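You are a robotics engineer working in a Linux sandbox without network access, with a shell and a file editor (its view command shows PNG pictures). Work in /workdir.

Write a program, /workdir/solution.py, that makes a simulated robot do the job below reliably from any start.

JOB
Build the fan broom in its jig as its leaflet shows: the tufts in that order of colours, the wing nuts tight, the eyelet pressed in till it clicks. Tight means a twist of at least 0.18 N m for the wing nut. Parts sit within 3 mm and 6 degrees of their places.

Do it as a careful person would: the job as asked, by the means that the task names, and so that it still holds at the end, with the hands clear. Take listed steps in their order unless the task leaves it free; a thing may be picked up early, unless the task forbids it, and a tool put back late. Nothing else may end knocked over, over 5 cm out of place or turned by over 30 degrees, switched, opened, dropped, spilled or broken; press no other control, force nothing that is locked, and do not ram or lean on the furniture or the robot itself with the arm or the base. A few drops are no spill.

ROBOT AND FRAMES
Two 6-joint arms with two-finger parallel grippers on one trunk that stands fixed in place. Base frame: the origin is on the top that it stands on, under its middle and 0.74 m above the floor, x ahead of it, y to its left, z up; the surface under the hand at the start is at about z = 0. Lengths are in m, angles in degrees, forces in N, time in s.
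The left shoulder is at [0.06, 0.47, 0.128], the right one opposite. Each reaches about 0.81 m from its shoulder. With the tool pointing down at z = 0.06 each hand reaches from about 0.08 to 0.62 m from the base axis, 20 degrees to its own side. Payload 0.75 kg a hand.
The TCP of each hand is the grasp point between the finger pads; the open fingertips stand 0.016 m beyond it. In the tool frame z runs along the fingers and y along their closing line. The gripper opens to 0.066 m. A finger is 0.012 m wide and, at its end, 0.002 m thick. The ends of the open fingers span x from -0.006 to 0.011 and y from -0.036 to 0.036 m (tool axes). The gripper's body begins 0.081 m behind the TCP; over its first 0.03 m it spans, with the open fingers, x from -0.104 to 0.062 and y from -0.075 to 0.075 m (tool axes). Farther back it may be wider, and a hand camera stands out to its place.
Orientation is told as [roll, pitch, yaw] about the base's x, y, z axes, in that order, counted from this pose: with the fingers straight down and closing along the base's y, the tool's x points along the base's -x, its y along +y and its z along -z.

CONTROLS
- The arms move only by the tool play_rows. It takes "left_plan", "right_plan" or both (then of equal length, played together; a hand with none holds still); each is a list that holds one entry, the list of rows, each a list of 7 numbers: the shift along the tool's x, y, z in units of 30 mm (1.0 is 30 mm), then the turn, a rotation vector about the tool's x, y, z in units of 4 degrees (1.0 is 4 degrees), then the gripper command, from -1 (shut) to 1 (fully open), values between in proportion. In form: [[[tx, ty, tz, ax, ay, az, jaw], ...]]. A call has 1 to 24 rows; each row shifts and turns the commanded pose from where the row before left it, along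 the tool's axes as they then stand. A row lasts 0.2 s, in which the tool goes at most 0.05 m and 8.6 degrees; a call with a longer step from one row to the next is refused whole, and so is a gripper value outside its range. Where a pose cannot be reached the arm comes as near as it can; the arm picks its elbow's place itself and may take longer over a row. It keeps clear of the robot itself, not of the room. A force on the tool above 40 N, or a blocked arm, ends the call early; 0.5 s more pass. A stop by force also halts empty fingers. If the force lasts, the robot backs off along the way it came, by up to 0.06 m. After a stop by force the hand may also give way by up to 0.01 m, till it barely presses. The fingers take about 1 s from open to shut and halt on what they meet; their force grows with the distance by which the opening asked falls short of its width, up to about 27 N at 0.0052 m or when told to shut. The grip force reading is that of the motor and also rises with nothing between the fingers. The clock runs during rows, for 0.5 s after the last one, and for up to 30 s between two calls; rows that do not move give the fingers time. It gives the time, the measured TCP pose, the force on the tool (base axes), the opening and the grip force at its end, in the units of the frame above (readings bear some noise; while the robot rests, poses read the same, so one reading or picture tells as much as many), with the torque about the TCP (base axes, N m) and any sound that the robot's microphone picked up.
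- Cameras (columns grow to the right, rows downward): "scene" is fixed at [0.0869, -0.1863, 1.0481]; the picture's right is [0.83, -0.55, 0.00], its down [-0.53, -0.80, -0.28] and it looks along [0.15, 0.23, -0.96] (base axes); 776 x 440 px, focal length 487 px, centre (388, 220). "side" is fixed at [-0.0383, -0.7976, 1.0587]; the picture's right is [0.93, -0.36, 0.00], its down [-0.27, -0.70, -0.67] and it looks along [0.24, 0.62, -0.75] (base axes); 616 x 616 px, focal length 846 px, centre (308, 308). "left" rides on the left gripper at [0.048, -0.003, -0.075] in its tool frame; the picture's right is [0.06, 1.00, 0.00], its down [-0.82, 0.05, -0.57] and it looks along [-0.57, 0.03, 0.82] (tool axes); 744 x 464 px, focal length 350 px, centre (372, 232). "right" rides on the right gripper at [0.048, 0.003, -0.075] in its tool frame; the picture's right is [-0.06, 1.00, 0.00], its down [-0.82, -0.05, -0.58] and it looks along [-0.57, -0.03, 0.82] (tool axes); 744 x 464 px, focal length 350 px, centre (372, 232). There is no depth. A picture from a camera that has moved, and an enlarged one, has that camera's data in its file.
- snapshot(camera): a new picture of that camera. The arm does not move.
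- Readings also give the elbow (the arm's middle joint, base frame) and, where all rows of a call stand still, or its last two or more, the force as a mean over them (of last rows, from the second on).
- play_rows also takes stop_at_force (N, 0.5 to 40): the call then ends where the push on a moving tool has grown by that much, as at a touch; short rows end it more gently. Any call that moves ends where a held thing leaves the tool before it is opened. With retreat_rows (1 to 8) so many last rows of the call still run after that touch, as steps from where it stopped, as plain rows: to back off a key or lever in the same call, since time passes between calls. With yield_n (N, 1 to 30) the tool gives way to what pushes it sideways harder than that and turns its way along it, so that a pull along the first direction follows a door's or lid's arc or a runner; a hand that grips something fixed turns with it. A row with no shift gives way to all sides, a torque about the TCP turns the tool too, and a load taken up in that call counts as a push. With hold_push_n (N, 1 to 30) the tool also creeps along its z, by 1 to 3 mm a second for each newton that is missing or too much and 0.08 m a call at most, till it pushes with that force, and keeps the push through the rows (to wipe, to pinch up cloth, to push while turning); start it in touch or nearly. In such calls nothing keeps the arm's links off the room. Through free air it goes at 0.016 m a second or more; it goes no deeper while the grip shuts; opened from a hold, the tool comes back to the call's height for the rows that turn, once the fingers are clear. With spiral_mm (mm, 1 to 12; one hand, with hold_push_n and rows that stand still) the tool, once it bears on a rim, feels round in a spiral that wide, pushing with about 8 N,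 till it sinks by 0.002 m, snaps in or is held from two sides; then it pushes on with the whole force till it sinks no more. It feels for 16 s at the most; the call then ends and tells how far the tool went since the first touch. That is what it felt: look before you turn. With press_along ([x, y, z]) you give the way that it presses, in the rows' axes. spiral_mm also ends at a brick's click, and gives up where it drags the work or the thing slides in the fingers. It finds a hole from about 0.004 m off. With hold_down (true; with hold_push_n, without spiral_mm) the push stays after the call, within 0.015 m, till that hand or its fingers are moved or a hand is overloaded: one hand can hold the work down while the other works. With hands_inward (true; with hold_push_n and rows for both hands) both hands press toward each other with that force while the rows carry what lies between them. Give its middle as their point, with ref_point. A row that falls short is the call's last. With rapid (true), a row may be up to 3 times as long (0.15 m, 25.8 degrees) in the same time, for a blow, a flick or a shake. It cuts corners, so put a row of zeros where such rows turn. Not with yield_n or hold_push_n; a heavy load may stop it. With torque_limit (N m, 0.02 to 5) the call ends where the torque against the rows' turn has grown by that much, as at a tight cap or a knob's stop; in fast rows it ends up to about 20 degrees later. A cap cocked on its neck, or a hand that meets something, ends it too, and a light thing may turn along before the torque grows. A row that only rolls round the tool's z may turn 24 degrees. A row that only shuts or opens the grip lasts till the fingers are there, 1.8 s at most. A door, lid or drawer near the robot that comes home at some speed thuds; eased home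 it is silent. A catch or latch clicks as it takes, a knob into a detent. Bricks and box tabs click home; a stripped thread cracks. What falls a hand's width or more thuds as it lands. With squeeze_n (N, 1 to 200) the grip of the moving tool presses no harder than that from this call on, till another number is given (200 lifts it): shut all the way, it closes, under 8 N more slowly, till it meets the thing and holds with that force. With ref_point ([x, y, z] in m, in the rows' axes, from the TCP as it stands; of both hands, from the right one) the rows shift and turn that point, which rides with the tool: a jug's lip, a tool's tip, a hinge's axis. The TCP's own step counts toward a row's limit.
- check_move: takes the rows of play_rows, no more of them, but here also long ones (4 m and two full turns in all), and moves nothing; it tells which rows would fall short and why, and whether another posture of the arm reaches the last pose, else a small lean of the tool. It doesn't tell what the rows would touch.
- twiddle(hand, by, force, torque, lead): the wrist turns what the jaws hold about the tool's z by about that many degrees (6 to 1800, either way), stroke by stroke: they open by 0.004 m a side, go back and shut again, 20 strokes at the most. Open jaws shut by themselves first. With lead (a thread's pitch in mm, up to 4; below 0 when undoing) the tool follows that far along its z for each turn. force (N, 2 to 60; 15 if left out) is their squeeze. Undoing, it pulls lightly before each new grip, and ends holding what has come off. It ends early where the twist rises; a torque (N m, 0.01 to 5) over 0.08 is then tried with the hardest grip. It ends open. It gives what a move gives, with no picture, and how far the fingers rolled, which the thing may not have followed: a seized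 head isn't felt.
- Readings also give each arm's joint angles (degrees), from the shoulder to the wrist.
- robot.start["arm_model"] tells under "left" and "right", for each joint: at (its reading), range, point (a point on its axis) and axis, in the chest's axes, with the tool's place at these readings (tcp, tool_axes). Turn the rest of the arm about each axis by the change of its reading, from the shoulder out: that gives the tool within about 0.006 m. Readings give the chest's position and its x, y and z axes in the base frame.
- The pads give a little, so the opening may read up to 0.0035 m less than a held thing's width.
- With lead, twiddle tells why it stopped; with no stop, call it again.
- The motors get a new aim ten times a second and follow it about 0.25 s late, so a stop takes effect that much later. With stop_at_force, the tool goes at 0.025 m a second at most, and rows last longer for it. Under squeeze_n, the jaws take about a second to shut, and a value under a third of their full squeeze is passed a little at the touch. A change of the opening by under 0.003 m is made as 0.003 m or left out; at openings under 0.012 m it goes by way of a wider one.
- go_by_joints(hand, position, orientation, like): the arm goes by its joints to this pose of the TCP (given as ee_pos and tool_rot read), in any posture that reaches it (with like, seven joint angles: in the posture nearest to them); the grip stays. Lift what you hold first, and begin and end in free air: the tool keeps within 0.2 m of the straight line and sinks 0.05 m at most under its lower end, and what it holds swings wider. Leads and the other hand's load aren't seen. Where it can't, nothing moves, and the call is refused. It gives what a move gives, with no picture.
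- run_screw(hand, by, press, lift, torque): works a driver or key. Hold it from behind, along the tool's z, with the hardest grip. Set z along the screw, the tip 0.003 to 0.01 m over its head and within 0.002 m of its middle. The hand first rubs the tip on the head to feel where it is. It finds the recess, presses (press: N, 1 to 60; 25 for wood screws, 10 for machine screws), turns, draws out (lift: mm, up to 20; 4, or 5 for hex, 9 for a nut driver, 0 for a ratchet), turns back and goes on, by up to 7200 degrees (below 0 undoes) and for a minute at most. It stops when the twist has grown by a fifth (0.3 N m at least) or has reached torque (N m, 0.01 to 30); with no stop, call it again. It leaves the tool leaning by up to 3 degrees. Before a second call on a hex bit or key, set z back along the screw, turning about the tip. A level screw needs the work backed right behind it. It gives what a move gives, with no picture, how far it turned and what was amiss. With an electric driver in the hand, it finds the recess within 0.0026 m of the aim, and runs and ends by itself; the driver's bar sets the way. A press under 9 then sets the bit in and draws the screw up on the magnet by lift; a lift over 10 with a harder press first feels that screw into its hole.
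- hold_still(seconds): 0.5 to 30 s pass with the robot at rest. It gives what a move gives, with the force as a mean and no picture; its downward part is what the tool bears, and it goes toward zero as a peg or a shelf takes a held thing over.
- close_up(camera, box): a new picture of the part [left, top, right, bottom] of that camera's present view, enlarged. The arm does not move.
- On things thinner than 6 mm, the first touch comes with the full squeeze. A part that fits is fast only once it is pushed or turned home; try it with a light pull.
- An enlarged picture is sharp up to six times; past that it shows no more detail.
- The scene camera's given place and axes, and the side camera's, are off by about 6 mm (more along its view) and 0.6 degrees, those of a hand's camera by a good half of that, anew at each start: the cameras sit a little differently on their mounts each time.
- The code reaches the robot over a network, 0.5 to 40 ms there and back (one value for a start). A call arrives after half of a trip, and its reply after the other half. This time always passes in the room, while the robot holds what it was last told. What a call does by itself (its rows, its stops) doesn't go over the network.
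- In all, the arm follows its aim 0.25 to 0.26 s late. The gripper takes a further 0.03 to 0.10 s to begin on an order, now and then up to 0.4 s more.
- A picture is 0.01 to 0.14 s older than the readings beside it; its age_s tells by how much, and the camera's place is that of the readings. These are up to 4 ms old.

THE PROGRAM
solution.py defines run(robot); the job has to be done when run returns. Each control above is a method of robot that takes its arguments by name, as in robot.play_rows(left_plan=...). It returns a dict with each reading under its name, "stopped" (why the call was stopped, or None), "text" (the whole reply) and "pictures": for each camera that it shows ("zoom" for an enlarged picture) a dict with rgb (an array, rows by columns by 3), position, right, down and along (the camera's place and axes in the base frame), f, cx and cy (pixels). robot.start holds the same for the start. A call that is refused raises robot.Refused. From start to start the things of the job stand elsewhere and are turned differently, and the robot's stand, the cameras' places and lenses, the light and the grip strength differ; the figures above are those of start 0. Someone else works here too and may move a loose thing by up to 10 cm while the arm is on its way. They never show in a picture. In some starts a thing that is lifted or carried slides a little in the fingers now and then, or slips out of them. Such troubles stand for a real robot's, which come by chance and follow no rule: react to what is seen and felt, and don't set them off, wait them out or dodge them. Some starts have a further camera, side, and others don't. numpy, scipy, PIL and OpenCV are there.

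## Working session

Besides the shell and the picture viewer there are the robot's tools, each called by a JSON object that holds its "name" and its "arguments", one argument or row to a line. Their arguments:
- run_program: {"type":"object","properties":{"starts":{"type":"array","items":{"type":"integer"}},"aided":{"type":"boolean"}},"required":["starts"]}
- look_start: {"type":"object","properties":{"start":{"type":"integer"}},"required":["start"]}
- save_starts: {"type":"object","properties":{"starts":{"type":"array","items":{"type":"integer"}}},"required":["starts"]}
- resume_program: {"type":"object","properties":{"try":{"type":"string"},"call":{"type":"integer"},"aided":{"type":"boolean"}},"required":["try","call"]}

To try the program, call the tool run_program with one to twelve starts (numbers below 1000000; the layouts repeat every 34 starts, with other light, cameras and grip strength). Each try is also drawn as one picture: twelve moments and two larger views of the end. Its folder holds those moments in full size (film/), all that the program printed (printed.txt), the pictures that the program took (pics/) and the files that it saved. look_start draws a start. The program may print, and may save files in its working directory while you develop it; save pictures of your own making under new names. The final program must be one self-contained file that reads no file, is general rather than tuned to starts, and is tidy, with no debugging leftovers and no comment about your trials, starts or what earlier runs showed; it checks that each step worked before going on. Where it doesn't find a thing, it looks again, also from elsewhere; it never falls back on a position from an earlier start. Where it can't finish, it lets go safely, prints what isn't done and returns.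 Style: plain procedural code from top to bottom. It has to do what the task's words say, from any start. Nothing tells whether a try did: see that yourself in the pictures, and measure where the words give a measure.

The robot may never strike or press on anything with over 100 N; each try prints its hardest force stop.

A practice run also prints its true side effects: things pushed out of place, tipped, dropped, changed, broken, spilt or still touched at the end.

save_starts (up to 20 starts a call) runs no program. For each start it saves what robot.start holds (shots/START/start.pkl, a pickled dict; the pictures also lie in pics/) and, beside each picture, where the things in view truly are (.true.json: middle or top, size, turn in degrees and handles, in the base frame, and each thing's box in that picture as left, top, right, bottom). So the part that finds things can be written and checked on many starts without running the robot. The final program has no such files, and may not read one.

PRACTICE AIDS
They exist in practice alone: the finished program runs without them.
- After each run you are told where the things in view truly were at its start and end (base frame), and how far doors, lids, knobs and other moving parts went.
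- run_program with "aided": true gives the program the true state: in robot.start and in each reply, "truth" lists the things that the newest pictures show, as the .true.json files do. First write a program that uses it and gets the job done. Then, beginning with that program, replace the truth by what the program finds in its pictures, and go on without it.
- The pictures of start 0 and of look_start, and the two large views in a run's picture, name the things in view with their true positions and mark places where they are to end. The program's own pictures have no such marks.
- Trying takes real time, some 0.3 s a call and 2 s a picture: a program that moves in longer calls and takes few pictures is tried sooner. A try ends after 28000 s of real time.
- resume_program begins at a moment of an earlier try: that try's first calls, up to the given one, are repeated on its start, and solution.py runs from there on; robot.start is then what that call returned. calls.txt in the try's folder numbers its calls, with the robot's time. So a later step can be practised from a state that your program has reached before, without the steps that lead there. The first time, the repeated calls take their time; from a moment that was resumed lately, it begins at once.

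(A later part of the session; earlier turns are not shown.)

```bash
cd /workdir; cat src/g_plan.py src/a_base.py src/b_models.py
```

```text
# ---------------------------------------------------------------- choosing holds and resting places

DETOUR = 4.


def make_hold(pose, point, width, spare, cost, seats):
    """A way to hold a part: the tool's pose on it, and the point that the fingers press on."""
    return dict(pose=pose, pinch=apply(inv(pose), point), width=width, opening=min(FULL_OPEN, width + 2 * spare),
                cost=cost, seats=seats, touches=False)


def grip(point, depth, width, spare, yaw, pitch, roll=0, cost=0., seats=True):
    """A hold with the fingertips so deep beyond the point."""
    pose = shift(*point) @ pointing(yaw, pitch, roll) @ shift(-TIP[0], 0, depth - TIP[2])
    return make_hold(pose, point, width, spare, cost + (roll / 12) ** 2, seats)


def low_grip(pose, point, across, floor, width, spare, pitch, cost=0., seats=True):
    """A hold across a flat part that lies in this pose, with the lower corner of the fingertips on or near the floor."""
    pinch, slope, side = apply(pose, point), np.radians(abs(pitch)), 1 if pitch >= 0 else -1
    lowest = pinch[2] - abs((pose @ across)[2, 0]) * width / 2 - 5.5
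    height = min(3.5, pinch[2] - floor + .4)
    beside = (min(10, height / np.tan(slope + .01)) - height / np.tan(1.29 - slope)) / 2
    touches = lowest < floor + 4
    corner = flat(*pinch[:2], heading(pose @ across) + 90, floor + .4 if touches else lowest) @ shift(side * beside)
    on_part = inv(pose) @ corner @ pointing(0, pitch) @ shift(5 * side - TIP[0], 0, -TIP[2])
    return dict(make_hold(on_part, point, width, spare, cost, seats), touches=touches)


HOLDS = {
    'tuft': [grip((0, along, 0), depth, 13.8, spare, yaw, pitch, roll, cost + 1.5 * (yaw > 0), along > 40)
             for along, depth, spare, cost in ((48, 3.5, 5.5, 0), (54, 2.5, 2.5, 4), (12, 2.5, 2.5, 6), (70, 2.5, 2.5, 12))
             for yaw in (90, -90) for pitch in range(-30, 31, 10) for roll in (-16, -8, 0, 8, 16)],
    'clamp': [grip((*polar(101, angle), 4.5), 2.5, 56, 5, yaw - angle, pitch, cost=abs(angle) / 4)
              for angle in (0, -20, 20) for yaw in (0, 180) for pitch in range(-18, 19, 6)],
    'washer': [grip((0, 0, 1.3), 3, 22, 6, 90, pitch, cost=.3 * (pitch < 0)) for pitch in range(-24, 41, 8)]
    + [low_grip(np.eye(4), (0, 0, 1.3), np.eye(4), 0, 22, spare, pitch, cost=12 - spare)
       for spare in (6, 2.5) for pitch in range(-16, 33, 8)],
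    'nut': [grip((0, 0, 5), 2.5, 14, 7, 0, pitch) for pitch in range(-25, 26, 5)],
    'eyelet': [grip((0, 0, 17), 3, 23, spare, 90, pitch, cost=6 - spare, seats=abs(pitch) < 45)
               for spare in (6, 2.5) for pitch in [*range(-40, 41, 8), *range(50, 311, 10)]]}
TIPPING = {'nut': 20, 'eyelet': 10}


def hub_grip(pose, spare, yaw, pitch, roll):
    """A hold on the ends of a lying nut's hub, with only a corner of the fingertips; a whole one would wedge between the wings."""
    corner = flat(*apply(pose, (0, 0, 6))[:2], heading(pose) + yaw, apply(pose, (0, 0, 4.5))[2] + 1.7) @ shift(np.sign(pitch))
    on_part = inv(pose) @ corner @ pointing(0, pitch, roll) @ shift(5 * np.sign(pitch) - TIP[0], 0, -TIP[2])
    return make_hold(on_part, (0, 0, 4.5), 10, spare, 5 - spare + (roll / 8) ** 2, False)


def holds_of(part, pose):
    """The holds on a part in this pose. A nut can also be taken by both wing tips or, as it lies, by the ends of its hub."""
    if part['kind'] != 'nut':
        return HOLDS[part['kind']]
    floor = floor_of(part, pose)
    tips = [low_grip(pose, (0, 0, 16), turn('y', flip), floor, 36, spare, pitch, 7 - spare, False)
            for flip in (0, 180) for pitch in range(-50, 51, 5) for spare in (7, 3)]
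    hubs = [hub_grip(pose, *way) for way in itertools.product((4.5, 3), (0, 180), (-32, -24, 24, 32), (-10, 0, 10))]
    return HOLDS['nut'] + tips + hubs * int(lean(pose) > 45)


def obstacles(other_than, give=0.):
    """The jig and all the parts but one; the fingers may push those aside by so much."""
    return ROOM['fittings'] + [solid + (0, 0, 0, give) for solid in hulls(part for part in PARTS if part is not other_than)]


def seated_hulls(parts):
    """The room that these parts will take up in the jig."""
    return hulls(dict(part, pose=ROOM['jig'] @ part['seat']) for part in parts)


def room_at(pose, opening, solids):
    """The least room about the gripper in this pose; a fingertip that would land on something leaves none at all."""
    body = distance(solids, apply(pose, BODY[:, :3])) - 1.2 * BODY[:, 3]
    points, away = finger_points(opening)[:, :3], gaps(solids, apply(pose, [(0, 0, -20)]))[0]
    fingers = distance([solid for solid, gap in zip(solids, away) if gap < away.min() + 60], apply(pose, points))
    return min(body.min(), fingers.min()) if fingers[points[:, 2] > TIP[2] - 1].min() > .3 else -np.inf


def effort(hand, pose, opening, solids):
    """How awkward it is to work at this pose of the tool, and to come and go; infinite where it cannot be done."""
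    joints = []
    for stop in (pose, shift(z=HOVER) @ pose, stand_off(pose)):
        joints.append(joints_for(hand, stop))
        if joints[-1] is None:
            return np.inf
    if (np.minimum(joints - JOINT_LOW, JOINT_HIGH - joints)[:, [0, 3, 4, 5]] < 3).any() or max(q[2] for q in joints) > 158:
        return np.inf
    points = np.vstack([BODY, finger_points(opening)])
    heights = apply(pose, points[:, :3])[:, 2] - points[:, 3]
    near = room_at(pose, opening, solids) if heights.min() > .1 else -np.inf
    far = min(heights[:len(BODY)].min(), clearance(hand, joints[0], ROOM['tall'], points)) if near > -2 else 0
    if far < 6:
        return np.inf
    stretch = max(0, 60 - min(q[2] for q in joints)) / 14
    tightness = 36 / (max(near, 0) + 1.5) ** 2 + 10 * max(-near, 0) + 20 / far
    misses = sum(np.exp(-norm(untwist(inv(pose) @ missed)) / 30) for who, missed in ROOM['misses'] if who == hand)
    return (lean(pose) / 20) ** 2 + stretch ** 2 + tightness + (max(abs(q[5]) for q in joints) / 160) ** 8 + 8 * misses


def easiest(grasps, poses, solids, bound=np.inf):
    """The cheapest of some (cost, hand, hold) at one of some (cost, pose) of the part, as (cost, hand, hold, pose)."""
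    best = (bound, None, None, None)
    for cost, hand, hold, *_ in grasps:
        for extra, pose in poses:
            down = -pose[2, :3] @ hold['pose'][:3, 2]
            if down > .5 and cost + extra + 16 * (1 - down) < best[0]:
                total = cost + extra + effort(hand, pose @ hold['pose'], hold['opening'], solids)
                if total < best[0] and is_allowed(hand, joints_for(hand, pose @ hold['pose'])):
                    best = total, hand, hold, pose
    return best


def usable(holds, poses, solids):
    """Each hand and hold that can be used at one of these poses of the part, as (cost, hand, hold, pose), easiest first."""
    found = [easiest([(hold['cost'], hand, hold)], [(0, pose) for pose in poses], solids) for hand in HANDS for hold in holds]
    return sorted((grasp for grasp in found if grasp[1]), key=lambda grasp: grasp[0])


def footprint(part, pose):
    """Points low and at the straw's height over all of the table that the part covers in this pose."""
    cells = np.argwhere(paint(part['pieces'], shift(*-pose[:3, 3]) @ pose, 180, 6))[:, ::-1]
    return prism((cells - 30) * 6. + pose[:2, 3], 5, 27)


def is_in_the_way(part):
    """Whether the parts that go in before this one would overhang it or hem it in."""
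    before = seated_hulls(itertools.takewhile(lambda other: other is not part, PARTS))
    if part['pose'] is None or not before or distance(before, middle_of(part)[None])[0] > 150:
        return False
    now, later = ([grasp[0] for grasp in usable(holds_of(part, part['pose']), alike(part, part['pose']), solids)] + [99]
                  for solids in (obstacles(part), obstacles(part) + before))
    return later[0] > now[0] + 1.5 or distance(before, footprint(part, part['pose'])).min() < 10


def resting_places(part, hands, near, solids):
    """Poses in which the part can be put down on the table, free of all else and handy for these hands."""
    cells, solids = table_cells(), solids + ROOM['tall']
    room = distance(solids, cells)
    reach = np.array([norm(cells[:, :2] - shoulder(hand)[:2], axis=1) for hand in hands])
    cost = (np.maximum(reach - 470, 0) + np.maximum(280 - reach, 0)).sum(0) / 30 + norm(cells - near, axis=1) / 200
    cost = np.where((room > 30) & (cells[:, 0] > 40), cost + 250 / np.maximum(room, 1), np.inf)
    spots = 0
    while cost.min() < np.inf and spots < 12:
        spot = cells[cost.argmin()]
        poses = [flat(*spot[:2], yaw) @ rest for rest, span in RESTS[part['kind']][:2] for yaw in range(0, span, 20)]
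        poses = [pose for pose in poses if distance(solids, footprint(part, pose)).min() > 10]
        cost[norm(cells - spot, axis=1) < (45 if poses else 5)] = np.inf
        spots += bool(poses)
        yield from poses


def releases(part, rest):
    """The (cost, pose) in which the part can be let go so that it comes to this rest."""
    most = TIPPING.get(part['kind'], 0) * (lean(rest) < 1)
    return [((tip / 8) ** 2, shift(z=7 * np.sin(np.radians(abs(tip)))) @ pose @ turn('x', tip))
            for tip in sorted(range(-most, most + 1, 5), key=abs) for pose in alike(part, rest)]


def onward_cost(part, rest, gives, solids, bound):
    """What it costs to go on from a rest: to the seat, or else by a hold from the part's top, which can set it upright."""
    poses, later = [(0, pose) for pose in alike(part, rest)], gives[0][0] + 3 * DETOUR * (1 + part['moves'])
    cost = easiest(gives[:40], poses, solids, bound)[0]
    holds = [hold for hold in holds_of(part, rest) if hold['pose'][2, 2] < -.55] if cost > later else []
    return easiest([(later + hold['cost'], hand, hold) for hand in HANDS for hold in holds], poses, solids, cost)[0]


def plan(part, seats, aside=False):
    """The next move of a part, straight to a seat or to a rest from which that is easier; None if there is none.

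    Gives the hand, the hold, the part's pose as that hold counts it, the pose to bring it to, and whether that is a seat.
    """
    solids, holds = obstacles(part), holds_of(part, part['pose'])
    takes = next(filter(None, (usable(holds, alike(part, part['pose']), obstacles(part, give)) for give in (0, 1.5, 3))), None)
    gives = usable([hold for hold in holds if hold['seats']], seats, solids)
    if not gives:
        raise Trouble(f'the seat of the {part["kind"]} is blocked or out of reach')
    if not takes:
        return None
    best = min(((take[0] + give[0] - take[2]['cost'], *take[1:], give[3], True) for take in takes for give in gives
                if take[1] == give[1] and take[2] is give[2] and not aside), key=lambda move: move[0], default=(np.inf,))
    least = DETOUR + takes[0][0] + gives[0][0]
    later = solids + seated_hulls(PARTS)
    for rest in resting_places(part, {takes[0][1], gives[0][1]}, middle_of(part), later) if best[0] > least + 2 else ():
        bound = best[0] - DETOUR - takes[0][0]
        onward = onward_cost(part, rest, gives, later, bound)
        if onward >= bound:
            continue
        cost, hand, hold, release = easiest(takes, releases(part, rest), solids, best[0] - DETOUR - onward)
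        if hand:
            start = next(take[3] for take in takes if take[1] == hand and take[2] is hold)
            best = DETOUR + onward + cost, hand, hold, start, release, False
    return best[1:] or None


"""Builds the fan broom in its jig. Lengths are in mm, angles in degrees, poses are 4 x 4 matrices."""
import itertools

import cv2
import numpy as np
from numpy.linalg import inv, norm
from scipy.optimize import least_squares
from scipy.spatial import ConvexHull
from scipy.spatial.transform import Rotation

HANDS = ('left', 'right')
ARM = {hand: {} for hand in HANDS}
CAMERA = {}
ROOM = {}
PARTS = []


class Trouble(Exception):
    """A step that did not work."""


# ---------------------------------------------------------------- geometry

def shift(x=0., y=0., z=0.):
    pose = np.eye(4)
    pose[:3, 3] = x, y, z
    return pose


def turn(axis, angle):
    i, j = {'x': (1, 2), 'y': (2, 0), 'z': (0, 1)}[axis]
    pose = np.eye(4)
    pose[i, i] = pose[j, j] = np.cos(np.radians(angle))
    pose[j, i] = np.sin(np.radians(angle))
    pose[i, j] = -pose[j, i]
    return pose


def twist(vector):
    """The pose for three shifts and a rotation vector."""
    pose = shift(*vector[:3])
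    pose[:3, :3] = cv2.Rodrigues(np.radians(np.array(vector[3:], float)))[0]
    return pose


def untwist(pose):
    return np.r_[pose[:3, 3], Rotation.from_matrix(pose[:3, :3]).as_rotvec(degrees=True)]


def apply(pose, points):
    return np.asarray(points, float) @ pose[:3, :3].T + pose[:3, 3]


def flat(x, y, yaw, z=0.):
    return shift(x, y, z) @ turn('z', yaw)


def heading(pose):
    return np.degrees(np.arctan2(pose[1, 0], pose[0, 0]))


def lean(pose):
    return np.degrees(np.arccos(min(1., abs(pose[2, 2]))))


def wrap(angle, period=360.):
    return (angle + period / 2) % period - period / 2


def apart(first, second):
    return norm(first[:2, 3] - second[:2, 3])


def polar(radius, angle):
    """A point of the fan; the angle counts from its middle line."""
    return radius * np.sin(np.radians(angle)), radius * np.cos(np.radians(angle))


def pointing(yaw, pitch=0., roll=0.):
    """The tool pointing down; a positive pitch leans it away from its camera."""
    return turn('z', yaw) @ turn('y', pitch) @ turn('x', roll) @ turn('y', 180)


# ---------------------------------------------------------------- shapes of the things

TABLE, WOOD, BROWN, RED, YELLOW, GREEN, BLUE, STRAW, STEEL, HUB, HOLE, DULL, UNSURE = range(13)
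TINTS = np.array([(0, 0, 0), (.17, .36, 0), (.38, .25, 0), (.68, .06, 0), (.07, .72, 0), (-.34, .66, 0), (-.35, -.47, 0),
                  (.11, .19, 0), (0, -.03, 0), (0, -.03, 0), (.38, .25, 0), (.2, .2, 0), (0, 0, 0)])
PLATE = [(35, -110), (125.4, 59.8), (164, 169.3), (65, 242.2)]
PLATE += [(-x, y) for x, y in PLATE[::-1]]
STUDS = [polar(112, 47.7), (0, 83), polar(112, -47.7)]
STUD_TOP, CLAMP_TOP, FAN_TOP, HANDLE_TOP = 55., 42.7, 33.7, 30.
EYE_HOLE = (0, -85)
SLOT_PITCH, SLOT_END = 12, 94.3
WING = [(5, 1), (8, 1), (16, 8), (18, 16), (15, 20.15), (8.9, 18.1), (5, 9.1)]


def prism(outline, bottom, top):
    return np.array([(x, y, z) for z in (bottom, top) for x, y in outline], float)


def circle(radius, middle=(0, 0), corners=16):
    return np.array([polar(radius, angle) for angle in np.arange(corners) * 360 / corners]) + middle


def block(x0, x1, y0, y1, bottom, top):
    return prism([(x0, y0), (x1, y0), (x1, y1), (x0, y1)], bottom, top)


def lathed(profile, middle=(0, 0), corners=16):
    """A round body from (radius, height) pairs."""
    return np.array([(x, y, z) for radius, z in profile for x, y in circle(radius, middle, corners)])


def arc(inner, outer, half, bottom, top, pieces):
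    angles = np.linspace(-half, half, pieces + 1)
    return [prism([polar(inner, a), polar(outer, a), polar(outer, b), polar(inner, b)], bottom, top)
            for a, b in zip(angles, angles[1:])]


def ring(inner, outer, bottom, top, chamfer):
    """A ring with chamfered rims, in convex pieces."""
    section = [point for r, s in ((inner, 1), (outer, -1)) for z, t in ((bottom, 1), (top, -1))
               for point in ((r + s * chamfer, z), (r, z + t * chamfer))]
    return [np.array([(*polar(r, angle + side), z) for r, z in section for side in (0, 15)]) for angle in range(0, 360, 15)]


def make_model(solids, spacing, backdrop=TABLE, rough=0.):
    """Faces and evenly spaced edge points of a list of convex (corners, material) solids with so rough a surface."""
    planes, points, tangents, owners = [], [], [], []
    for corners, material in solids:
        hull = ConvexHull(corners)
        planes.append(hull.equations[np.unique(hull.equations.round(3) + 0., axis=0, return_index=True)[1]])
        for face, neighbours in enumerate(hull.neighbors if material != UNSURE else []):
            for k, other in enumerate(neighbours):
                if other > face and hull.equations[face, :3] @ hull.equations[other, :3] < .9999:
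                    start, end = corners[np.delete(hull.simplices[face], k)]
                    count = max(1, round(norm(end - start) / spacing))
                    points += [start + (end - start) * (i + .5) / count for i in range(count)]
                    tangents += [(end - start) / norm(end - start)] * count
                    owners += [material] * count
    return dict(planes=np.vstack(planes).astype(np.float32), firsts=np.cumsum([0] + [len(p) for p in planes[:-1]]),
                materials=np.array([material for _, material in solids]), points=np.array(points),
                tangents=np.array(tangents), owners=np.array(owners), corners=np.vstack([corners for corners, _ in solids]),
                backdrop=backdrop, rough=rough)


def slot_wall(slot, side, radius):
    return apply(turn('z', -slot * SLOT_PITCH), [8.5 * side, np.sqrt(radius ** 2 - 8.5 ** 2), 0])[:2]


def stud_solid(foot, middle=(0, 0), corners=12):
    return lathed([(2.95, foot), (2.95, STUD_TOP - 1.5), (2, STUD_TOP)], middle, corners)


def jig_solids():
    stock = arc(73, SLOT_END, 54.2, 12, 33.5, 12) + arc(93.5, 130.1, 54.2, 12, 20, 12)
    stock += [block(-13, 13, -70, 76, 12, HANDLE_TOP), block(-15, 15, -100, -70, 12, HANDLE_TOP)]
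    stock += [prism([slot_wall(k, 1, 93.5), slot_wall(k, 1, 129.4), slot_wall(k + 1, -1, 129.4),
                     slot_wall(k + 1, -1, 93.5)], 12, 32) for k in range(-3, 3)]
    wood = [prism(PLATE, 0, 12), block(-14.8, 14.8, -110, -100.5, 12, 23.5)] + arc(200.5, 215.6, 43.1, 12, 20.4, 10)
    pins = []
    for side in (-1, 1):
        stock.append(prism([slot_wall(3 * side, side, 93.5), slot_wall(3 * side, side, 129.3), polar(130.1, 45 * side),
                            polar(130.1, 54.2 * side), polar(93.5, 54.2 * side)], 12, 33.5))
        wood += [block(14 * side, 27.8 * side, y - 12.3, y + 12.3, 12, 23.5) for y in (22.1, -47.9)]
        pins += [prism(circle(4.4, (x * side, y), 12), 12, top) for x, y, top in ((70.1, 19.8, 13), (102.7, 88.9, 24))]
    beside = [block(121, 129, -205, -35, 0, 12), block(113, 137, -205, -35, 0, 3), block(25, 65, -195, -155, 0, 18)]
    studs, hole = [stud_solid(FAN_TOP, stud) for stud in STUDS], [prism(circle(6.5, EYE_HOLE, 24), 13, HANDLE_TOP + .02)]
    groups = (stock, BROWN), (studs, STEEL), (hole, HOLE), (wood, WOOD), (pins, HUB), (beside, UNSURE)
    return [(solid, material) for group, material in groups for solid in group]


def tuft_solids(colour):
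    """A tuft along y, from its butt at the origin."""
    along_y = turn('x', -90)
    straw = np.vstack([lathed([(6.5, 75)], corners=8), lathed([(1, 170)], corners=8) * (19, 7, 1)])
    return [(apply(along_y, lathed([(6.8, 2.3), (6.8, 59.7)])), colour),
            (apply(along_y, lathed([(5.2, 0), (5.6, 75)])), DULL), (apply(along_y, straw), UNSURE)]


def clamp_solids():
    holes = [prism(circle(3.75, stud), -.02, 9.02) for stud in STUDS]
    return [(s, RED) for s in arc(73, 129, 54, 0, 9, 24)] + [(s, DULL) for s in holes]


def washer_solids():
    return [(s, STEEL) for s in ring(3.5, 11, 0, 2.6, .5)]


def nut_solids():
    wing = np.array([(x, y, z) for x, z in WING for y in (-1.75, 1.75)])
    return [(wing, STEEL), (wing * (-1, 1, 1), STEEL)] + [(s, HUB) for s in ring(3.35, 7, 0, 9.1, .5)]


def eyelet_solids():
    shank = [lathed([(5.1, 0), (6.4, 2.1), (6.4, 12)], corners=24)]
    return [(s, STEEL) for s in ring(4, 11.5, 12, 21, .5)] + [(s, HUB) for s in shank]
```

```bash
cd /workdir; cat src/i_finish.py; cat dev/hook.py
```

```text
# ---------------------------------------------------------------- tightening the nuts and pressing the eyelet home

NUT_START, NUT_HOME = 51., 45.3
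FORK, FORK_OPEN = 22., 50.
STROKE_END, WRIST_END = 100., 168.


def wrist_angle(hand):
    return SIGN[hand] * ARM[hand]['q'][5]


def over(hand, point, leaning):
    """The tool with the middle of its axis at a point, leaning towards its shoulder, the wrist at its middle."""
    return shift(*point) @ pointing(bearing(hand, point), -leaning)


def working_lean(point):
    """The hand that reaches a point most nearly from straight above, and how far it has to lean."""
    for leaning in range(0, 31, 2):
        for hand in sorted(HANDS, key=lambda hand: norm(point[:2] - shoulder(hand)[:2])):
            q = joints_for(hand, over(hand, point, leaning) @ shift(z=-TIP[2] - 30))
            if q is not None and q[2] > 40:
                return hand, leaning
    raise Trouble('no hand reaches a nut from above')


def look_at_nut(hand, part):
    """The nut's pose on its stud as the hand's camera has it, and its height over the jig."""
    jig = look_at_seat(hand, part['seat'], ROOM['jig'])
    pose = find_in_seat(close_look(hand, part, jig @ part['seat'], 12), part, jig @ part['seat'])
    if pose is None:
        forget(part, 'was not seen on its stud')
    part['pose'] = ROOM['jig'] @ inv(jig) @ pose
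    return pose, (inv(jig) @ pose)[2, 3]


def rolled(hand, pose, angle):
    """The pose with the wrist turned to this angle."""
    return pose @ turn('z', angle - SIGN[hand] * joints_for(hand, pose)[5])


def centre_fork(hand, centre, beside=0.):
    """Bring the wrist's axis onto the nut's, or so far beside it, and leave the arm at rest there."""
    settle(hand, rolled(hand, centre, wrist_angle(hand)) @ shift(beside), .9, 4)
    relax(hand)


def feels_tight(hand, centre):
    """Turn slowly, with both fingers on the wings, till the twist is reached twice at the same place."""
    stops = []
    while len(stops) < 5:
        roll(hand, -12)
        centre_fork(hand, centre, -2.5)
        if 'torque' not in (roll(hand, min(72, WRIST_END - wrist_angle(hand)), 3, torque_limit=.27) or ''):
            return False
        stops.append(wrist_angle(hand))
        if len(stops) > 1 and abs(stops[-1] - stops[-2]) < 6:
            return True
    return False


def fork_on(part, wrist):
    """Lower the open fingers on either side of a nut's wings, the wrist within 90 degrees of this angle.

    Gives the hand and its pose on the nut's axis.
    """
    stud = ROOM['jig'] @ shift(*part['seat'][:2, 3])
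    hand, leaning = working_lean(apply(stud, (0, 0, 53)))
    height = 60 + leaning / 10
    take_turn(hand)
    ARM[hand]['jaw'] = FULL_OPEN
    travel(hand, over(hand, apply(stud, (0, 0, height)), leaning) @ shift(z=7 - TIP[2] - 30))
    pose, foot = look_at_nut(hand, part)
    centre = over(hand, apply(pose, (0, 0, height - foot)), leaning) @ shift(z=7 - TIP[2])
    along = rolled(hand, centre, wrap(heading(inv(rolled(hand, centre, 0)) @ pose) - wrist, 180) + wrist)
    ARM[hand]['jaw'] = FORK_OPEN
    slide(hand, along @ shift(z=-30))
    slide(hand, along, 6)
    return hand, centre


def tighten(part):
    """Spin a nut down with the fingers as a fork beside its wings, and make it tight; tells whether it is."""
    hand, centre = fork_on(part, -10)
    for _ in range(18):
        centre_fork(hand, centre)
        jaws(hand, FORK)
        stop = 'askew' if ARM[hand]['width'] > FORK + 3 else roll(hand, STROKE_END - wrist_angle(hand), 9, torque_limit=.1)
        if stop:
            break
        roll(hand, -20)
        jaws(hand, FORK_OPEN)
        roll(hand, -180)
    tight = 'torque' in (stop or '') and feels_tight(hand, centre)
    roll(hand, -20)
    back_off(hand, FORK_OPEN)
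    return look_at_nut(hand, part)[1] < NUT_HOME + 1.8 and tight


def loosen(part):
    """Undo a nut by about a turn."""
    part['fast'] = False
    hand, centre = fork_on(part, 75)
    for step in (5, 9, 9):
        centre_fork(hand, centre)
        jaws(hand, FORK)
        roll(hand, -30, 9)
        centre_fork(hand, centre, -2.5)
        roll(hand, -STROKE_END - max(wrist_angle(hand), -40), step)
        roll(hand, 20)
        jaws(hand, FORK_OPEN)
        roll(hand, 180)
    back_off(hand, FORK_OPEN)


def press_home(part):
    """Press on the eyelet's head with the fingertips till it clicks; tells whether it did."""
    if 'snap' in ROOM['heard'] or 'click' in ROOM['heard']:
        return True
    hand, leaning = working_lean(apply(part['pose'], (0, 0, 21)))
    arm, touching = ARM[hand], shift(-TIP[0], 0, -TIP[2])
    take_turn(hand)
    arm['jaw'] = FULL_OPEN
    travel(hand, over(hand, apply(part['pose'], (0, 0, 21)), leaning) @ touching @ shift(z=-25))
    pose, share = fit_part(close_look(hand, part, part['pose'], 8), part, part['pose'], 2)
    if share < .35:
        forget(part, 'was not seen in its hole')
    top = over(hand, apply(pose, (0, 0, 21)), leaning) @ touching
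    jaws(hand, 14)
    go(hand, top @ shift(z=-2), 8, .6)
    play_rows(hand, [row(hand, np.zeros(6))] * 14, hold_push_n=30)
    resync(hand)
    for depth in (14, 18, 23):
        if 'snap' not in ROOM['heard'] and 'click' not in ROOM['heard']:
            play(hand, [arm['sent'] @ shift(z=depth)], depth / 3)
            resync(hand)
    back_off(hand, 14)
    return 'snap' in ROOM['heard'] or 'click' in ROOM['heard']


# ---------------------------------------------------------------- keeping the tufts in their slots

CREEP, STRAW_END = 2., 167.


def tuft_views(tufts, offs):
    """Views of the whole fan from three sides, then of each tuft that has not been seen; gives the hand each time."""
    yield from views_of(apply(ROOM['jig'], (0, 130, 30)), 200, (0, 70, -70), 3)
    for k, part in enumerate(tufts):
        for hand in views_of(apply(ROOM['jig'] @ part['seat'], (0, 60, 0)), 170, (0, 70, -70), 2 * int(offs[k] == np.inf)):
            yield hand


def stray_tufts():
    """The tufts that lie off the ends of their slots as seen from every side; each notes by how much."""
    tufts = seated('tuft')
    offs = np.full(len(tufts), np.inf)
    for hand in tuft_views(tufts, offs):
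        jig = look_at_seat(hand, JIG_MIDDLE, ROOM['jig'])
        pic = take_close(hand, np.array([apply(jig @ part['seat'], (0, 60, 0)) for part in tufts]), 30)
        seen = np.array([binding_off(pic, part, jig @ part['seat']) for part in tufts])
        seen -= np.clip(np.median(seen), -2.2, -.4)
        np.copyto(offs, seen, where=np.abs(seen) < np.abs(offs))
        if np.abs(offs).max() < CREEP:
            break
    for part, off in zip(tufts, offs):
        part['off'] = off
    allowed = CREEP + .5 * any(nut['fast'] for nut in seated('nut'))
    return [part for part in tufts if (allowed <= part['off'] < np.inf or part['off'] < -4) and part['pushes'] < 4]


def straw_pushes():
    """Ways to stand the shut fingers 5 mm beyond the end of a tuft's straw."""
    fingers = finger_points(0)[:, :3]
    for aside, yaw, pitch, roll in itertools.product((0, -11, 11), (0, 180), range(-32, 33, 8), range(-32, 33, 8)):
        pose = shift(aside, 0, -5) @ pointing(yaw, pitch, roll) @ shift(*-TIP)
        nearest = apply(pose, fingers[fingers[:, 2] > TIP[2] - 10])[:, 1].min()
        cost = abs(aside) / 4 + max(0, 20 * pose[1, 2])
        yield make_hold(shift(y=STRAW_END + 5 - nearest) @ pose, (0, STRAW_END, 0), 0, 0, cost, False)


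def push_in(part):
    """Push on the straw of a tuft that has crept outward, till it is back at the end of its slot."""
    crept = ROOM['jig'] @ part['seat'] @ shift(y=part['off'])
    for _, hand, push, _ in usable(list(straw_pushes()), [crept], obstacles(part))[:1]:
        take_turn(hand)
        ARM[hand]['jaw'] = 0.
        travel(hand, stand_off(crept @ push['pose']))
        go(hand, crept @ push['pose'], 10, 1.5)
        slide(hand, crept @ shift(y=-part['off'] - 7 - 2 * part['pushes']) @ push['pose'], 2)
        slide(hand, crept @ push['pose'], 6)
        back_off(hand, 0)


def mend_tufts():
    """Push back the tufts that the work has shaken outward, and note those that are gone; tells whether all were in place.

    A tight nut pinches the tufts near it, so the nearest one is loosened first.
    """
    astray = stray_tufts() if seated('tuft') else []
    for part in astray[:1]:
        tight = [nut for nut in seated('nut') if nut['fast']]
        if tight:
            loosen(min(tight, key=lambda nut: apart(nut['seat'], part['seat'])))
    for part in astray:
        part['pushes'] += 1
        if not (0 < part['off'] < 19 and seated('clamp')):
            forget(part, 'is no longer in its slot')
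        push_in(part)
    return not astray


# ---------------------------------------------------------------- the job

TUFTS = ((0, BLUE), (-1, YELLOW), (1, YELLOW), (-2, RED), (2, RED), (-3, GREEN), (3, GREEN))


def list_parts():
    """The parts in the leaflet's order, each with its seat in the jig."""
    parts = [make_part('tuft', colour, turn('z', -slot * SLOT_PITCH) @ shift(0, SLOT_END + .2, 27)) for slot, colour in TUFTS]
    parts.append(make_part('clamp', seat=shift(z=FAN_TOP)))
    parts += [make_part(kind, seat=shift(*stud, z)) for kind, z in (('washer', CLAMP_TOP), ('nut', NUT_START)) for stud in STUDS]
    return parts + [make_part('eyelet', seat=shift(*EYE_HOLE, 19.5))]


def advance(part):
    """Seat a part or, if it sits, make it fast; tells whether that worked."""
    if not part['done']:
        ROOM['heard'] = ''
        return bring(part)
    part['fast'] = tighten(part) if part['kind'] == 'nut' else press_home(part)
    return part['fast']


def unfinished():
    return [part for part in PARTS if not (part['done'] and part['fast'])]


def keep_trying(tries, step, *arguments):
    """Repeat a step till it has worked; gives None, or why it did not."""
    reason = 'the tries are used up'
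    for _ in range(tries):
        try:
            recover()
            if step(*arguments):
                return None
        except Trouble as trouble:
            reason = str(trouble)
    return reason


def build():
    """Do the steps in order; gives None, or why the next one cannot be done."""
    search(PARTS)
    for part in PARTS:
        if is_in_the_way(part):
            keep_trying(5, bring, part, True)
    for _ in range(4 * len(PARTS)):
        reason = keep_trying(14, advance, unfinished()[0])
        if not reason:
            keep_trying(5, mend_tufts)
        if reason or not unfinished():
            return reason
    return 'the parts do not stay in their places'


def run(robot):
    PARTS[:] = list_parts()
    try:
        set_up(robot)
        reason = build()
    except Trouble as trouble:
        reason = str(trouble)
    for step in (recover, lambda: park('left'), lambda: park('right')):
        try:
            step()
        except Trouble as trouble:
            print(f'While clearing the hands: {trouble}.')
    left = unfinished() + [part for part in seated('tuft') if abs(part['off']) > 3]
    print(f'Not done: {", ".join(map(name, left))}; {reason or "not at the end of its slot"}.' if left else 'The broom is built.')

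# ================= DEV HOOKS =================
import pickle as _pk, time as _time, sys as _sys, os as _os, re as _re
LOG=[]; CALLS=[]; _T0=_time.time()
np.set_printoptions(precision=2,suppress=True,linewidth=200)
_call=call
def call(control,**a):
    if _time.time()-_T0>CAP_REAL+400: say('CAP TROUBLE time'); raise Cap()
    moment(); t=_time.time(); reply=_call(control,**a)
    if control=='close_up' and 'keys' not in _W: _W['keys']=say('KEYS',list(reply))
    ROOM['after']={h:(ARM[h]['sent'],ARM[h]['jaw']) for h in HANDS}
    ROOM['t']=reply.get('t',ROOM.get('t',0)); ROOM['reply']=reply
    if 'truth' in reply: ROOM['truth']=reply['truth']; watch(reply['truth'])
    CALLS.append((control,_time.time()-t,{h:(ARM[h]['q'].copy(),inverse(h,ARM[h]['sent'])) for h in HANDS},[k[:-5] for k in a if k.endswith('_plan')],reply.get('stopped'),{h:reply.get(h+'_contact_force',[0]*3)+reply.get(h+'_ft_torque',[0]*3) for h in HANDS},_stack()))
    if reply.get('stopped'): say('STOP',reply['stopped'][:110],_stack()[:3])
    for k in reply:
        if 'out of reach' in k: say('SHORT',k[:5],str(reply[k])[:90],_stack()[:5])
    for l in reply.get('text','').splitlines():
        if l.startswith('heard'): say(l)
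    return reply
_W={}
def watch(T):
    if not seated('clamp'): return
    ch=[]
    for t in T:
        c=np.array(t['centre'])*1000; k=None
        if 'tuft' in t['name']:
            d=apply(inv(ROOM['jig']),c); k=round(np.degrees(np.arctan2(d[0],d[1]))/12)
        elif 'stock' in t['name'] or 'clamp' in t['name']: k=t['name'][:5]
        if k is None: continue
        if k not in _W: _W[k]=[c,c]
        if norm(c-_W[k][1])>(1.2 if isinstance(k,int) else .9):
            _W[k][1]=c; d=c-_W[k][0]; ch.append((k,d[:2].round().astype(int).tolist(),*(['r%.1f'%(d[:2]@polar(1,12*k))] if isinstance(k,int) else [t['yaw']]),*(['tilt%d'%t['tilt']] if t['tilt'] else [])))
    if ch: say('WATCH',ch,_stack()[1:4])
_LOGF=open('log.txt','w')
def say(*a): print('[%d t%.0f p%d]'%(len(CALLS),ROOM.get('t',0),len(LOG)),*a,flush=True,file=_LOGF)
def _stack():
    f=_sys._getframe(2); tag=[]
    while f and len(tag)<7:
        if f.f_code.co_name not in('traced','_run') and f.f_code.co_name[0]!='<': tag.append(f.f_code.co_name)
        f=f.f_back
    return tag
_prepare=prepare
def prepare(camera,raw):
    pic=_prepare(camera,raw); r=dict(raw); r['rgb']=cv2.imencode('.jpg',np.asarray(raw['rgb']),[cv2.IMWRITE_JPEG_QUALITY,96,cv2.IMWRITE_JPEG_SAMPLING_FACTOR,cv2.IMWRITE_JPEG_SAMPLING_FACTOR_444])[1]
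    LOG.append(dict(camera=camera,raw=r,pose=pic['pose'],gains=CAMERA[camera]['gains'],stack=_stack(),call=len(CALLS),truth=ROOM.get('truth'),
        arm={k:v for k,v in ARM[camera].items() if k!='part'} if camera in HANDS else None,jig=ROOM.get('jig'),fits=[]))
    pic['log']=LOG[-1]
    return pic
_fit=fit_model
def fit_model(model,pic,guess,doubt,reaches,frame=None,edges=outline,play=()):
    pics=[pic]; out=_fit(model,pic,guess,doubt,reaches,frame,edges,play); fr=guess if frame is None else frame
    name=next(((p['kind'],p['colour']) for p in PARTS if p['model']['planes'] is model.get('planes')),('jig',None)); who=_stack()
    for pic in pics:
        if 'log' in pic: pic['log']['fits'].append(dict(name=name,who=who[:2],guess=guess,pose=out[0],share=out[1],points=model['points']))
    if 'set_up' not in who and 'look_at_nut' not in who[:2] and 'look_at_seat' not in who[:2] and 'track' not in who and 'recognise' not in who and 'fit_both' not in who and not (name[0]=='nut' and 'find_in_seat' in who): say('  fit',who[who[0]=='fit_part'],name[0],'%.2f'%out[1],out[2],untwist(inv(fr)@out[0]@inv(guess)@fr).round(1),*([out[4].round(1)] if len(play) else []))
    return out
def trace(name,show):
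    f=globals().get(name)
    if f is None: return
    def traced(*a,**k):
        t=_time.process_time()
        try: out=f(*a,**k)
        except Trouble as e: say(name,'TROUBLE',e); raise
        s=show(out,*a,**k)
        if s is not None: say(name,*s,*(['cpu %.1f'%(_time.process_time()-t)] if _time.process_time()-t>2 else []))
        return out
    globals()[name]=traced
def where(p): return None if p['pose'] is None else (middle_of(p).round().astype(int).tolist(),round(heading(p['pose'])),round(lean(p['pose'])))
trace('recognise',lambda o,pic,point,r,parts:(o[1],'%.2f'%o[0],point.round()) if o[0]>.6 else None)
trace('scan',lambda o,cam,cells:(cam,'missing',[p['kind'] for p in PARTS if p['pose'] is None]))
trace('search',lambda o,parts,near=None:(o,[(p['kind'],where(p)) for p in parts]))
def _tt(part):
    w={'clamp':'bar'}.get(part['kind'],name(part).replace(' tuft',''))
    T=[t for t in ROOM.get('truth') or [] if w in t['name']]; m=(ROOM['jig']@part['seat'])[:2,3]
    T=sorted(T,key=lambda t:norm(np.array(t['centre'][:2])*1000-m))[:1]
    return [(np.round(np.array(t['centre'])*1000).astype(int).tolist(),t['yaw'],t['tilt'],t.get('foot_top_z')) for t in T]
trace('plan',lambda o,part,seats,aside=False:('TROUBLE no plan',where(part)) if o is None else ('=====',name(part),where(part),o[0],'seat' if o[4] else 'rest %s'%o[3][:2,3].round(),'w%d/%d'%(o[1]['width'],o[1]['opening']),'lean %d,%d'%(lean(o[2]@o[1]['pose']),lean(o[3]@o[1]['pose'])),'cost %.0f'%ROOM.get('plan cost',0)))
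trace('pick',lambda o,hand,part,hold:(o,'width %.1f'%ARM[hand]['width']))
trace('find_again',lambda o,hand,part:(where(part),))
def _rt(hand,v): return apply(turn('z',-bearing(hand,tool(hand)[:3,3])),v).round(1)
trace('sink',lambda o,hand,goal,drop:(' ',round(drop,1),_rt(hand,held_off(hand,goal)[:3])))
trace('lower',lambda o,hand,goal:(_rt(hand,held_off(hand,goal)[:3]),untwist(inv(goal)@tool(hand)@ARM[hand]['held'])[3:].round(1)))
trace('look_at_seat',lambda o,hand,seat,guess:(['%.2f'%f['share'] for f in LOG[-1]['fits']],(o@seat-guess@seat)[:3,3].round(1),ROOM['play'].round(1)))
_BO=[]
trace('binding_off',lambda o,pic,part,seat:_BO.append(round(float(o),1)))
def _bo(o): s=list(_BO); _BO.clear(); return (s,*(['ASTRAY',[(PARTS.index(p) if 0 else [q is p for q in PARTS].index(True),round(p['off'],1)) for p in o]] if o else []))
trace('stray_tufts',_bo)
trace('inspect',lambda o,part:(where(part),part['pose'][2,:3].round(2),_near(part)))
trace('fit_both',lambda o,pics,part,pose:(middle_of(part,pose).round(),'->',middle_of(part,o[0]).round(),'%.2f'%o[1]))
trace('claim_seat',lambda o,part,point:(part['done'],) if part['done'] else None)
trace('push_in',lambda o,part:(round(part['off'],1),'w %.1f'%min(ARM[h]['width'] for h in HANDS)))
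trace('loosen',lambda o,part:(where(part),_tt(part)))
def _near(part):
    w={'clamp':'bar'}.get(part['kind'],name(part).replace(' tuft',''))
    c=apply(part['pose'],{'tuft':(0,83.5,0),'clamp':(0,86,4.5),'eyelet':(0,0,10.5)}.get(part['kind'],MIDDLE[part['kind']]))
    T=sorted([t for t in ROOM.get('truth') or [] if w in t['name']],key=lambda t:norm(np.array(t['centre'])*1000-c))[:1]
    return [('err',(c-np.array(t['centre'])*1000).round().astype(int).tolist(),t['yaw'],t['tilt']) for t in T]
trace('try_seat',lambda o,hand,seat,aim:(bool(o),aim))
trace('find_mark',lambda o,hand,jig:(o[:2,3].round(1),))
trace('check_seat',lambda o,part,seat,jig,views:(o,'unseen' if part['pose'] is None else untwist(inv(ROOM['jig']@seat)@part['pose']).round(1),_tt(part)))
trace('look_at_nut',lambda o,hand,part:('foot %.1f'%o[1],'yaw %.0f'%heading(o[0]),_tt(part)))
trace('roll',lambda o,hand,angle,step=24.,**k:('%.0f'%angle,k,'at %.1f'%wrist_angle(hand),'w %.1f'%ARM[hand]['width'],ROOM['reply'][hand+'_contact_force']) if k else None)
def _held(hand):
    part=ARM[hand]['part']; p=tool(hand)@ARM[hand]['held']; w={'clamp':'bar'}.get(part['kind'],name(part).replace(' tuft',''))
    c=apply(p,{'tuft':(0,83.5,0),'clamp':(0,86,4.5),'eyelet':(0,0,10.5)}.get(part['kind'],MIDDLE[part['kind']]))
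    T=sorted([t for t in ROOM.get('truth') or [] if w in t['name']],key=lambda t:norm(np.array(t['centre'])*1000-c))[:1]
    tl=np.degrees(np.arcsin(abs(p[2,1]))) if part['kind']=='tuft' else lean(p)
    return [('err',(c-np.array(t['centre'])*1000).round().astype(int).tolist(),'tilt %.0f/%d'%(tl,t['tilt'])) for t in T]
_lih=look_in_hand
def look_in_hand(hand):
    old=ARM[hand]['held']; ok=_lih(hand); pin=shift(*ARM[hand]['hold']['pinch']); d=untwist(inv(pin)@ARM[hand]['held']@inv(old)@pin)
    say('held',[s for s in _stack() if s not in('check_hold','look_in_hand')][:1],d[[0,2,4]].round(1),'SLID' if max(abs(d[0]),abs(d[2]),abs(d[4])/3)>2.2 else '','%.2f/%d'%(max(f['share'] for f in LOG[-1]['fits']),len(LOG[-1]['fits'])),'' if ok else 'UNSEEN',_held(hand)); return ok
for _n in('tighten','press_home','feels_tight','put_aside','put_down','insert','bring','look_in_hand','travel','check_hold'): trace(_n,(lambda o,*a,**k:(o,)) if _n in('tighten','press_home','feels_tight','put_aside') else lambda o,*a,**k:None)
MOMENTS={}
def moment():
    arms={h:dict(ARM[h]) for h in HANDS}
    for h,(s,j) in ROOM.get('after',{}).items(): arms[h].update(sent=s,jaw=j)
    idx={h:[i for i,p in enumerate(PARTS) if p is arms[h].get('part')] for h in HANDS}
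    MOMENTS['%.2f'%ROOM.get('t',0)]=(arms,{k:v for k,v in ROOM.items() if k not in('robot','reply','truth')},[dict(p) for p in PARTS],len(CALLS),idx,{c:dict(v) for c,v in CAMERA.items()})
def dump():
    moment(); _pk.dump(MOMENTS,open('moments.pkl','wb'))
    _pk.dump(LOG,open('log.pkl','wb')); _pk.dump(CALLS,open('calls.pkl','wb'))
    _pk.dump((ARM,{k:v for k,v in ROOM.items() if k not in('robot','reply')},CAMERA,PARTS),open('state.pkl','wb'))
    say('real %.0f s, in calls %.0f s'%(_time.time()-_T0,sum(c[1] for c in CALLS)))
START=int((_re.findall(r'start(\d+)',_os.getcwd()) or [-1])[-1])
def tell_truth(word):
    J=[t for t in ROOM.get('truth') or [] if word in t['name']]
    h=ROOM.get('near'); J=[t for t in J if h is None or norm(np.array(t['centre'][:2])*1000-h)<40]
    say('TRUTH',[(t['name'][:6],t['centre'],t['yaw'],t['tilt'],t['foot_top_z']) for t in J])
def restore(robot,run=None):
    if not robot.start.get('t',0)>0: return False
    import glob
    for f in sorted(glob.glob('/workdir/runs/%s_start%d/moments.pkl'%('%03d'%run if run else '*',START)))[::-1]:
        M=_pk.load(open(f,'rb')); k=min(M,key=lambda k:abs(float(k)-robot.start['t']))
        if abs(float(k)-robot.start['t'])<.45: break
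    else: raise Exception('no moment %s'%robot.start['t'])
    a,r,p,n,idx,cams=M[k]
    ARM.update(a); ROOM.update(r,robot=robot,reply=robot.start); PARTS[:]=p; CALLS[:]=[('x',0,None,[],None)]*n; CAMERA.update(cams)
    for q in PARTS: q.update({k:v for k,v in make_part(q['kind'],q['colour']).items() if k in('solids','model','pieces')})
    for h in HANDS: ARM[h]['part']=PARTS[idx[h][0]] if idx[h] else None
    for q,n in zip(PARTS,list_parts()): q.update(seat=n['seat'],fast=q['fast'] or n['fast']); q.setdefault('off',0.); q.setdefault('pushes',0); q.setdefault('moves',0)
    ROOM.setdefault('misses',[]); ROOM['play']=np.r_[ROOM.get('play',[]),np.zeros(6)][:6]; rebuild_jig(); lay_out_room()
    say('restored from',f); return True

class Cap(BaseException): pass
_advance=advance; _TRIES={}
def advance(part):
    k=id(part); _TRIES[k]=_TRIES.get(k,0)+1
    if _TRIES[k]>CAP_TRIES+5*(part['kind']=='nut') or _time.time()-_T0>CAP_REAL: say('CAP TROUBLE capped'); raise Cap()
    return _advance(part)
CAP_TRIES,CAP_REAL=6,7500
```

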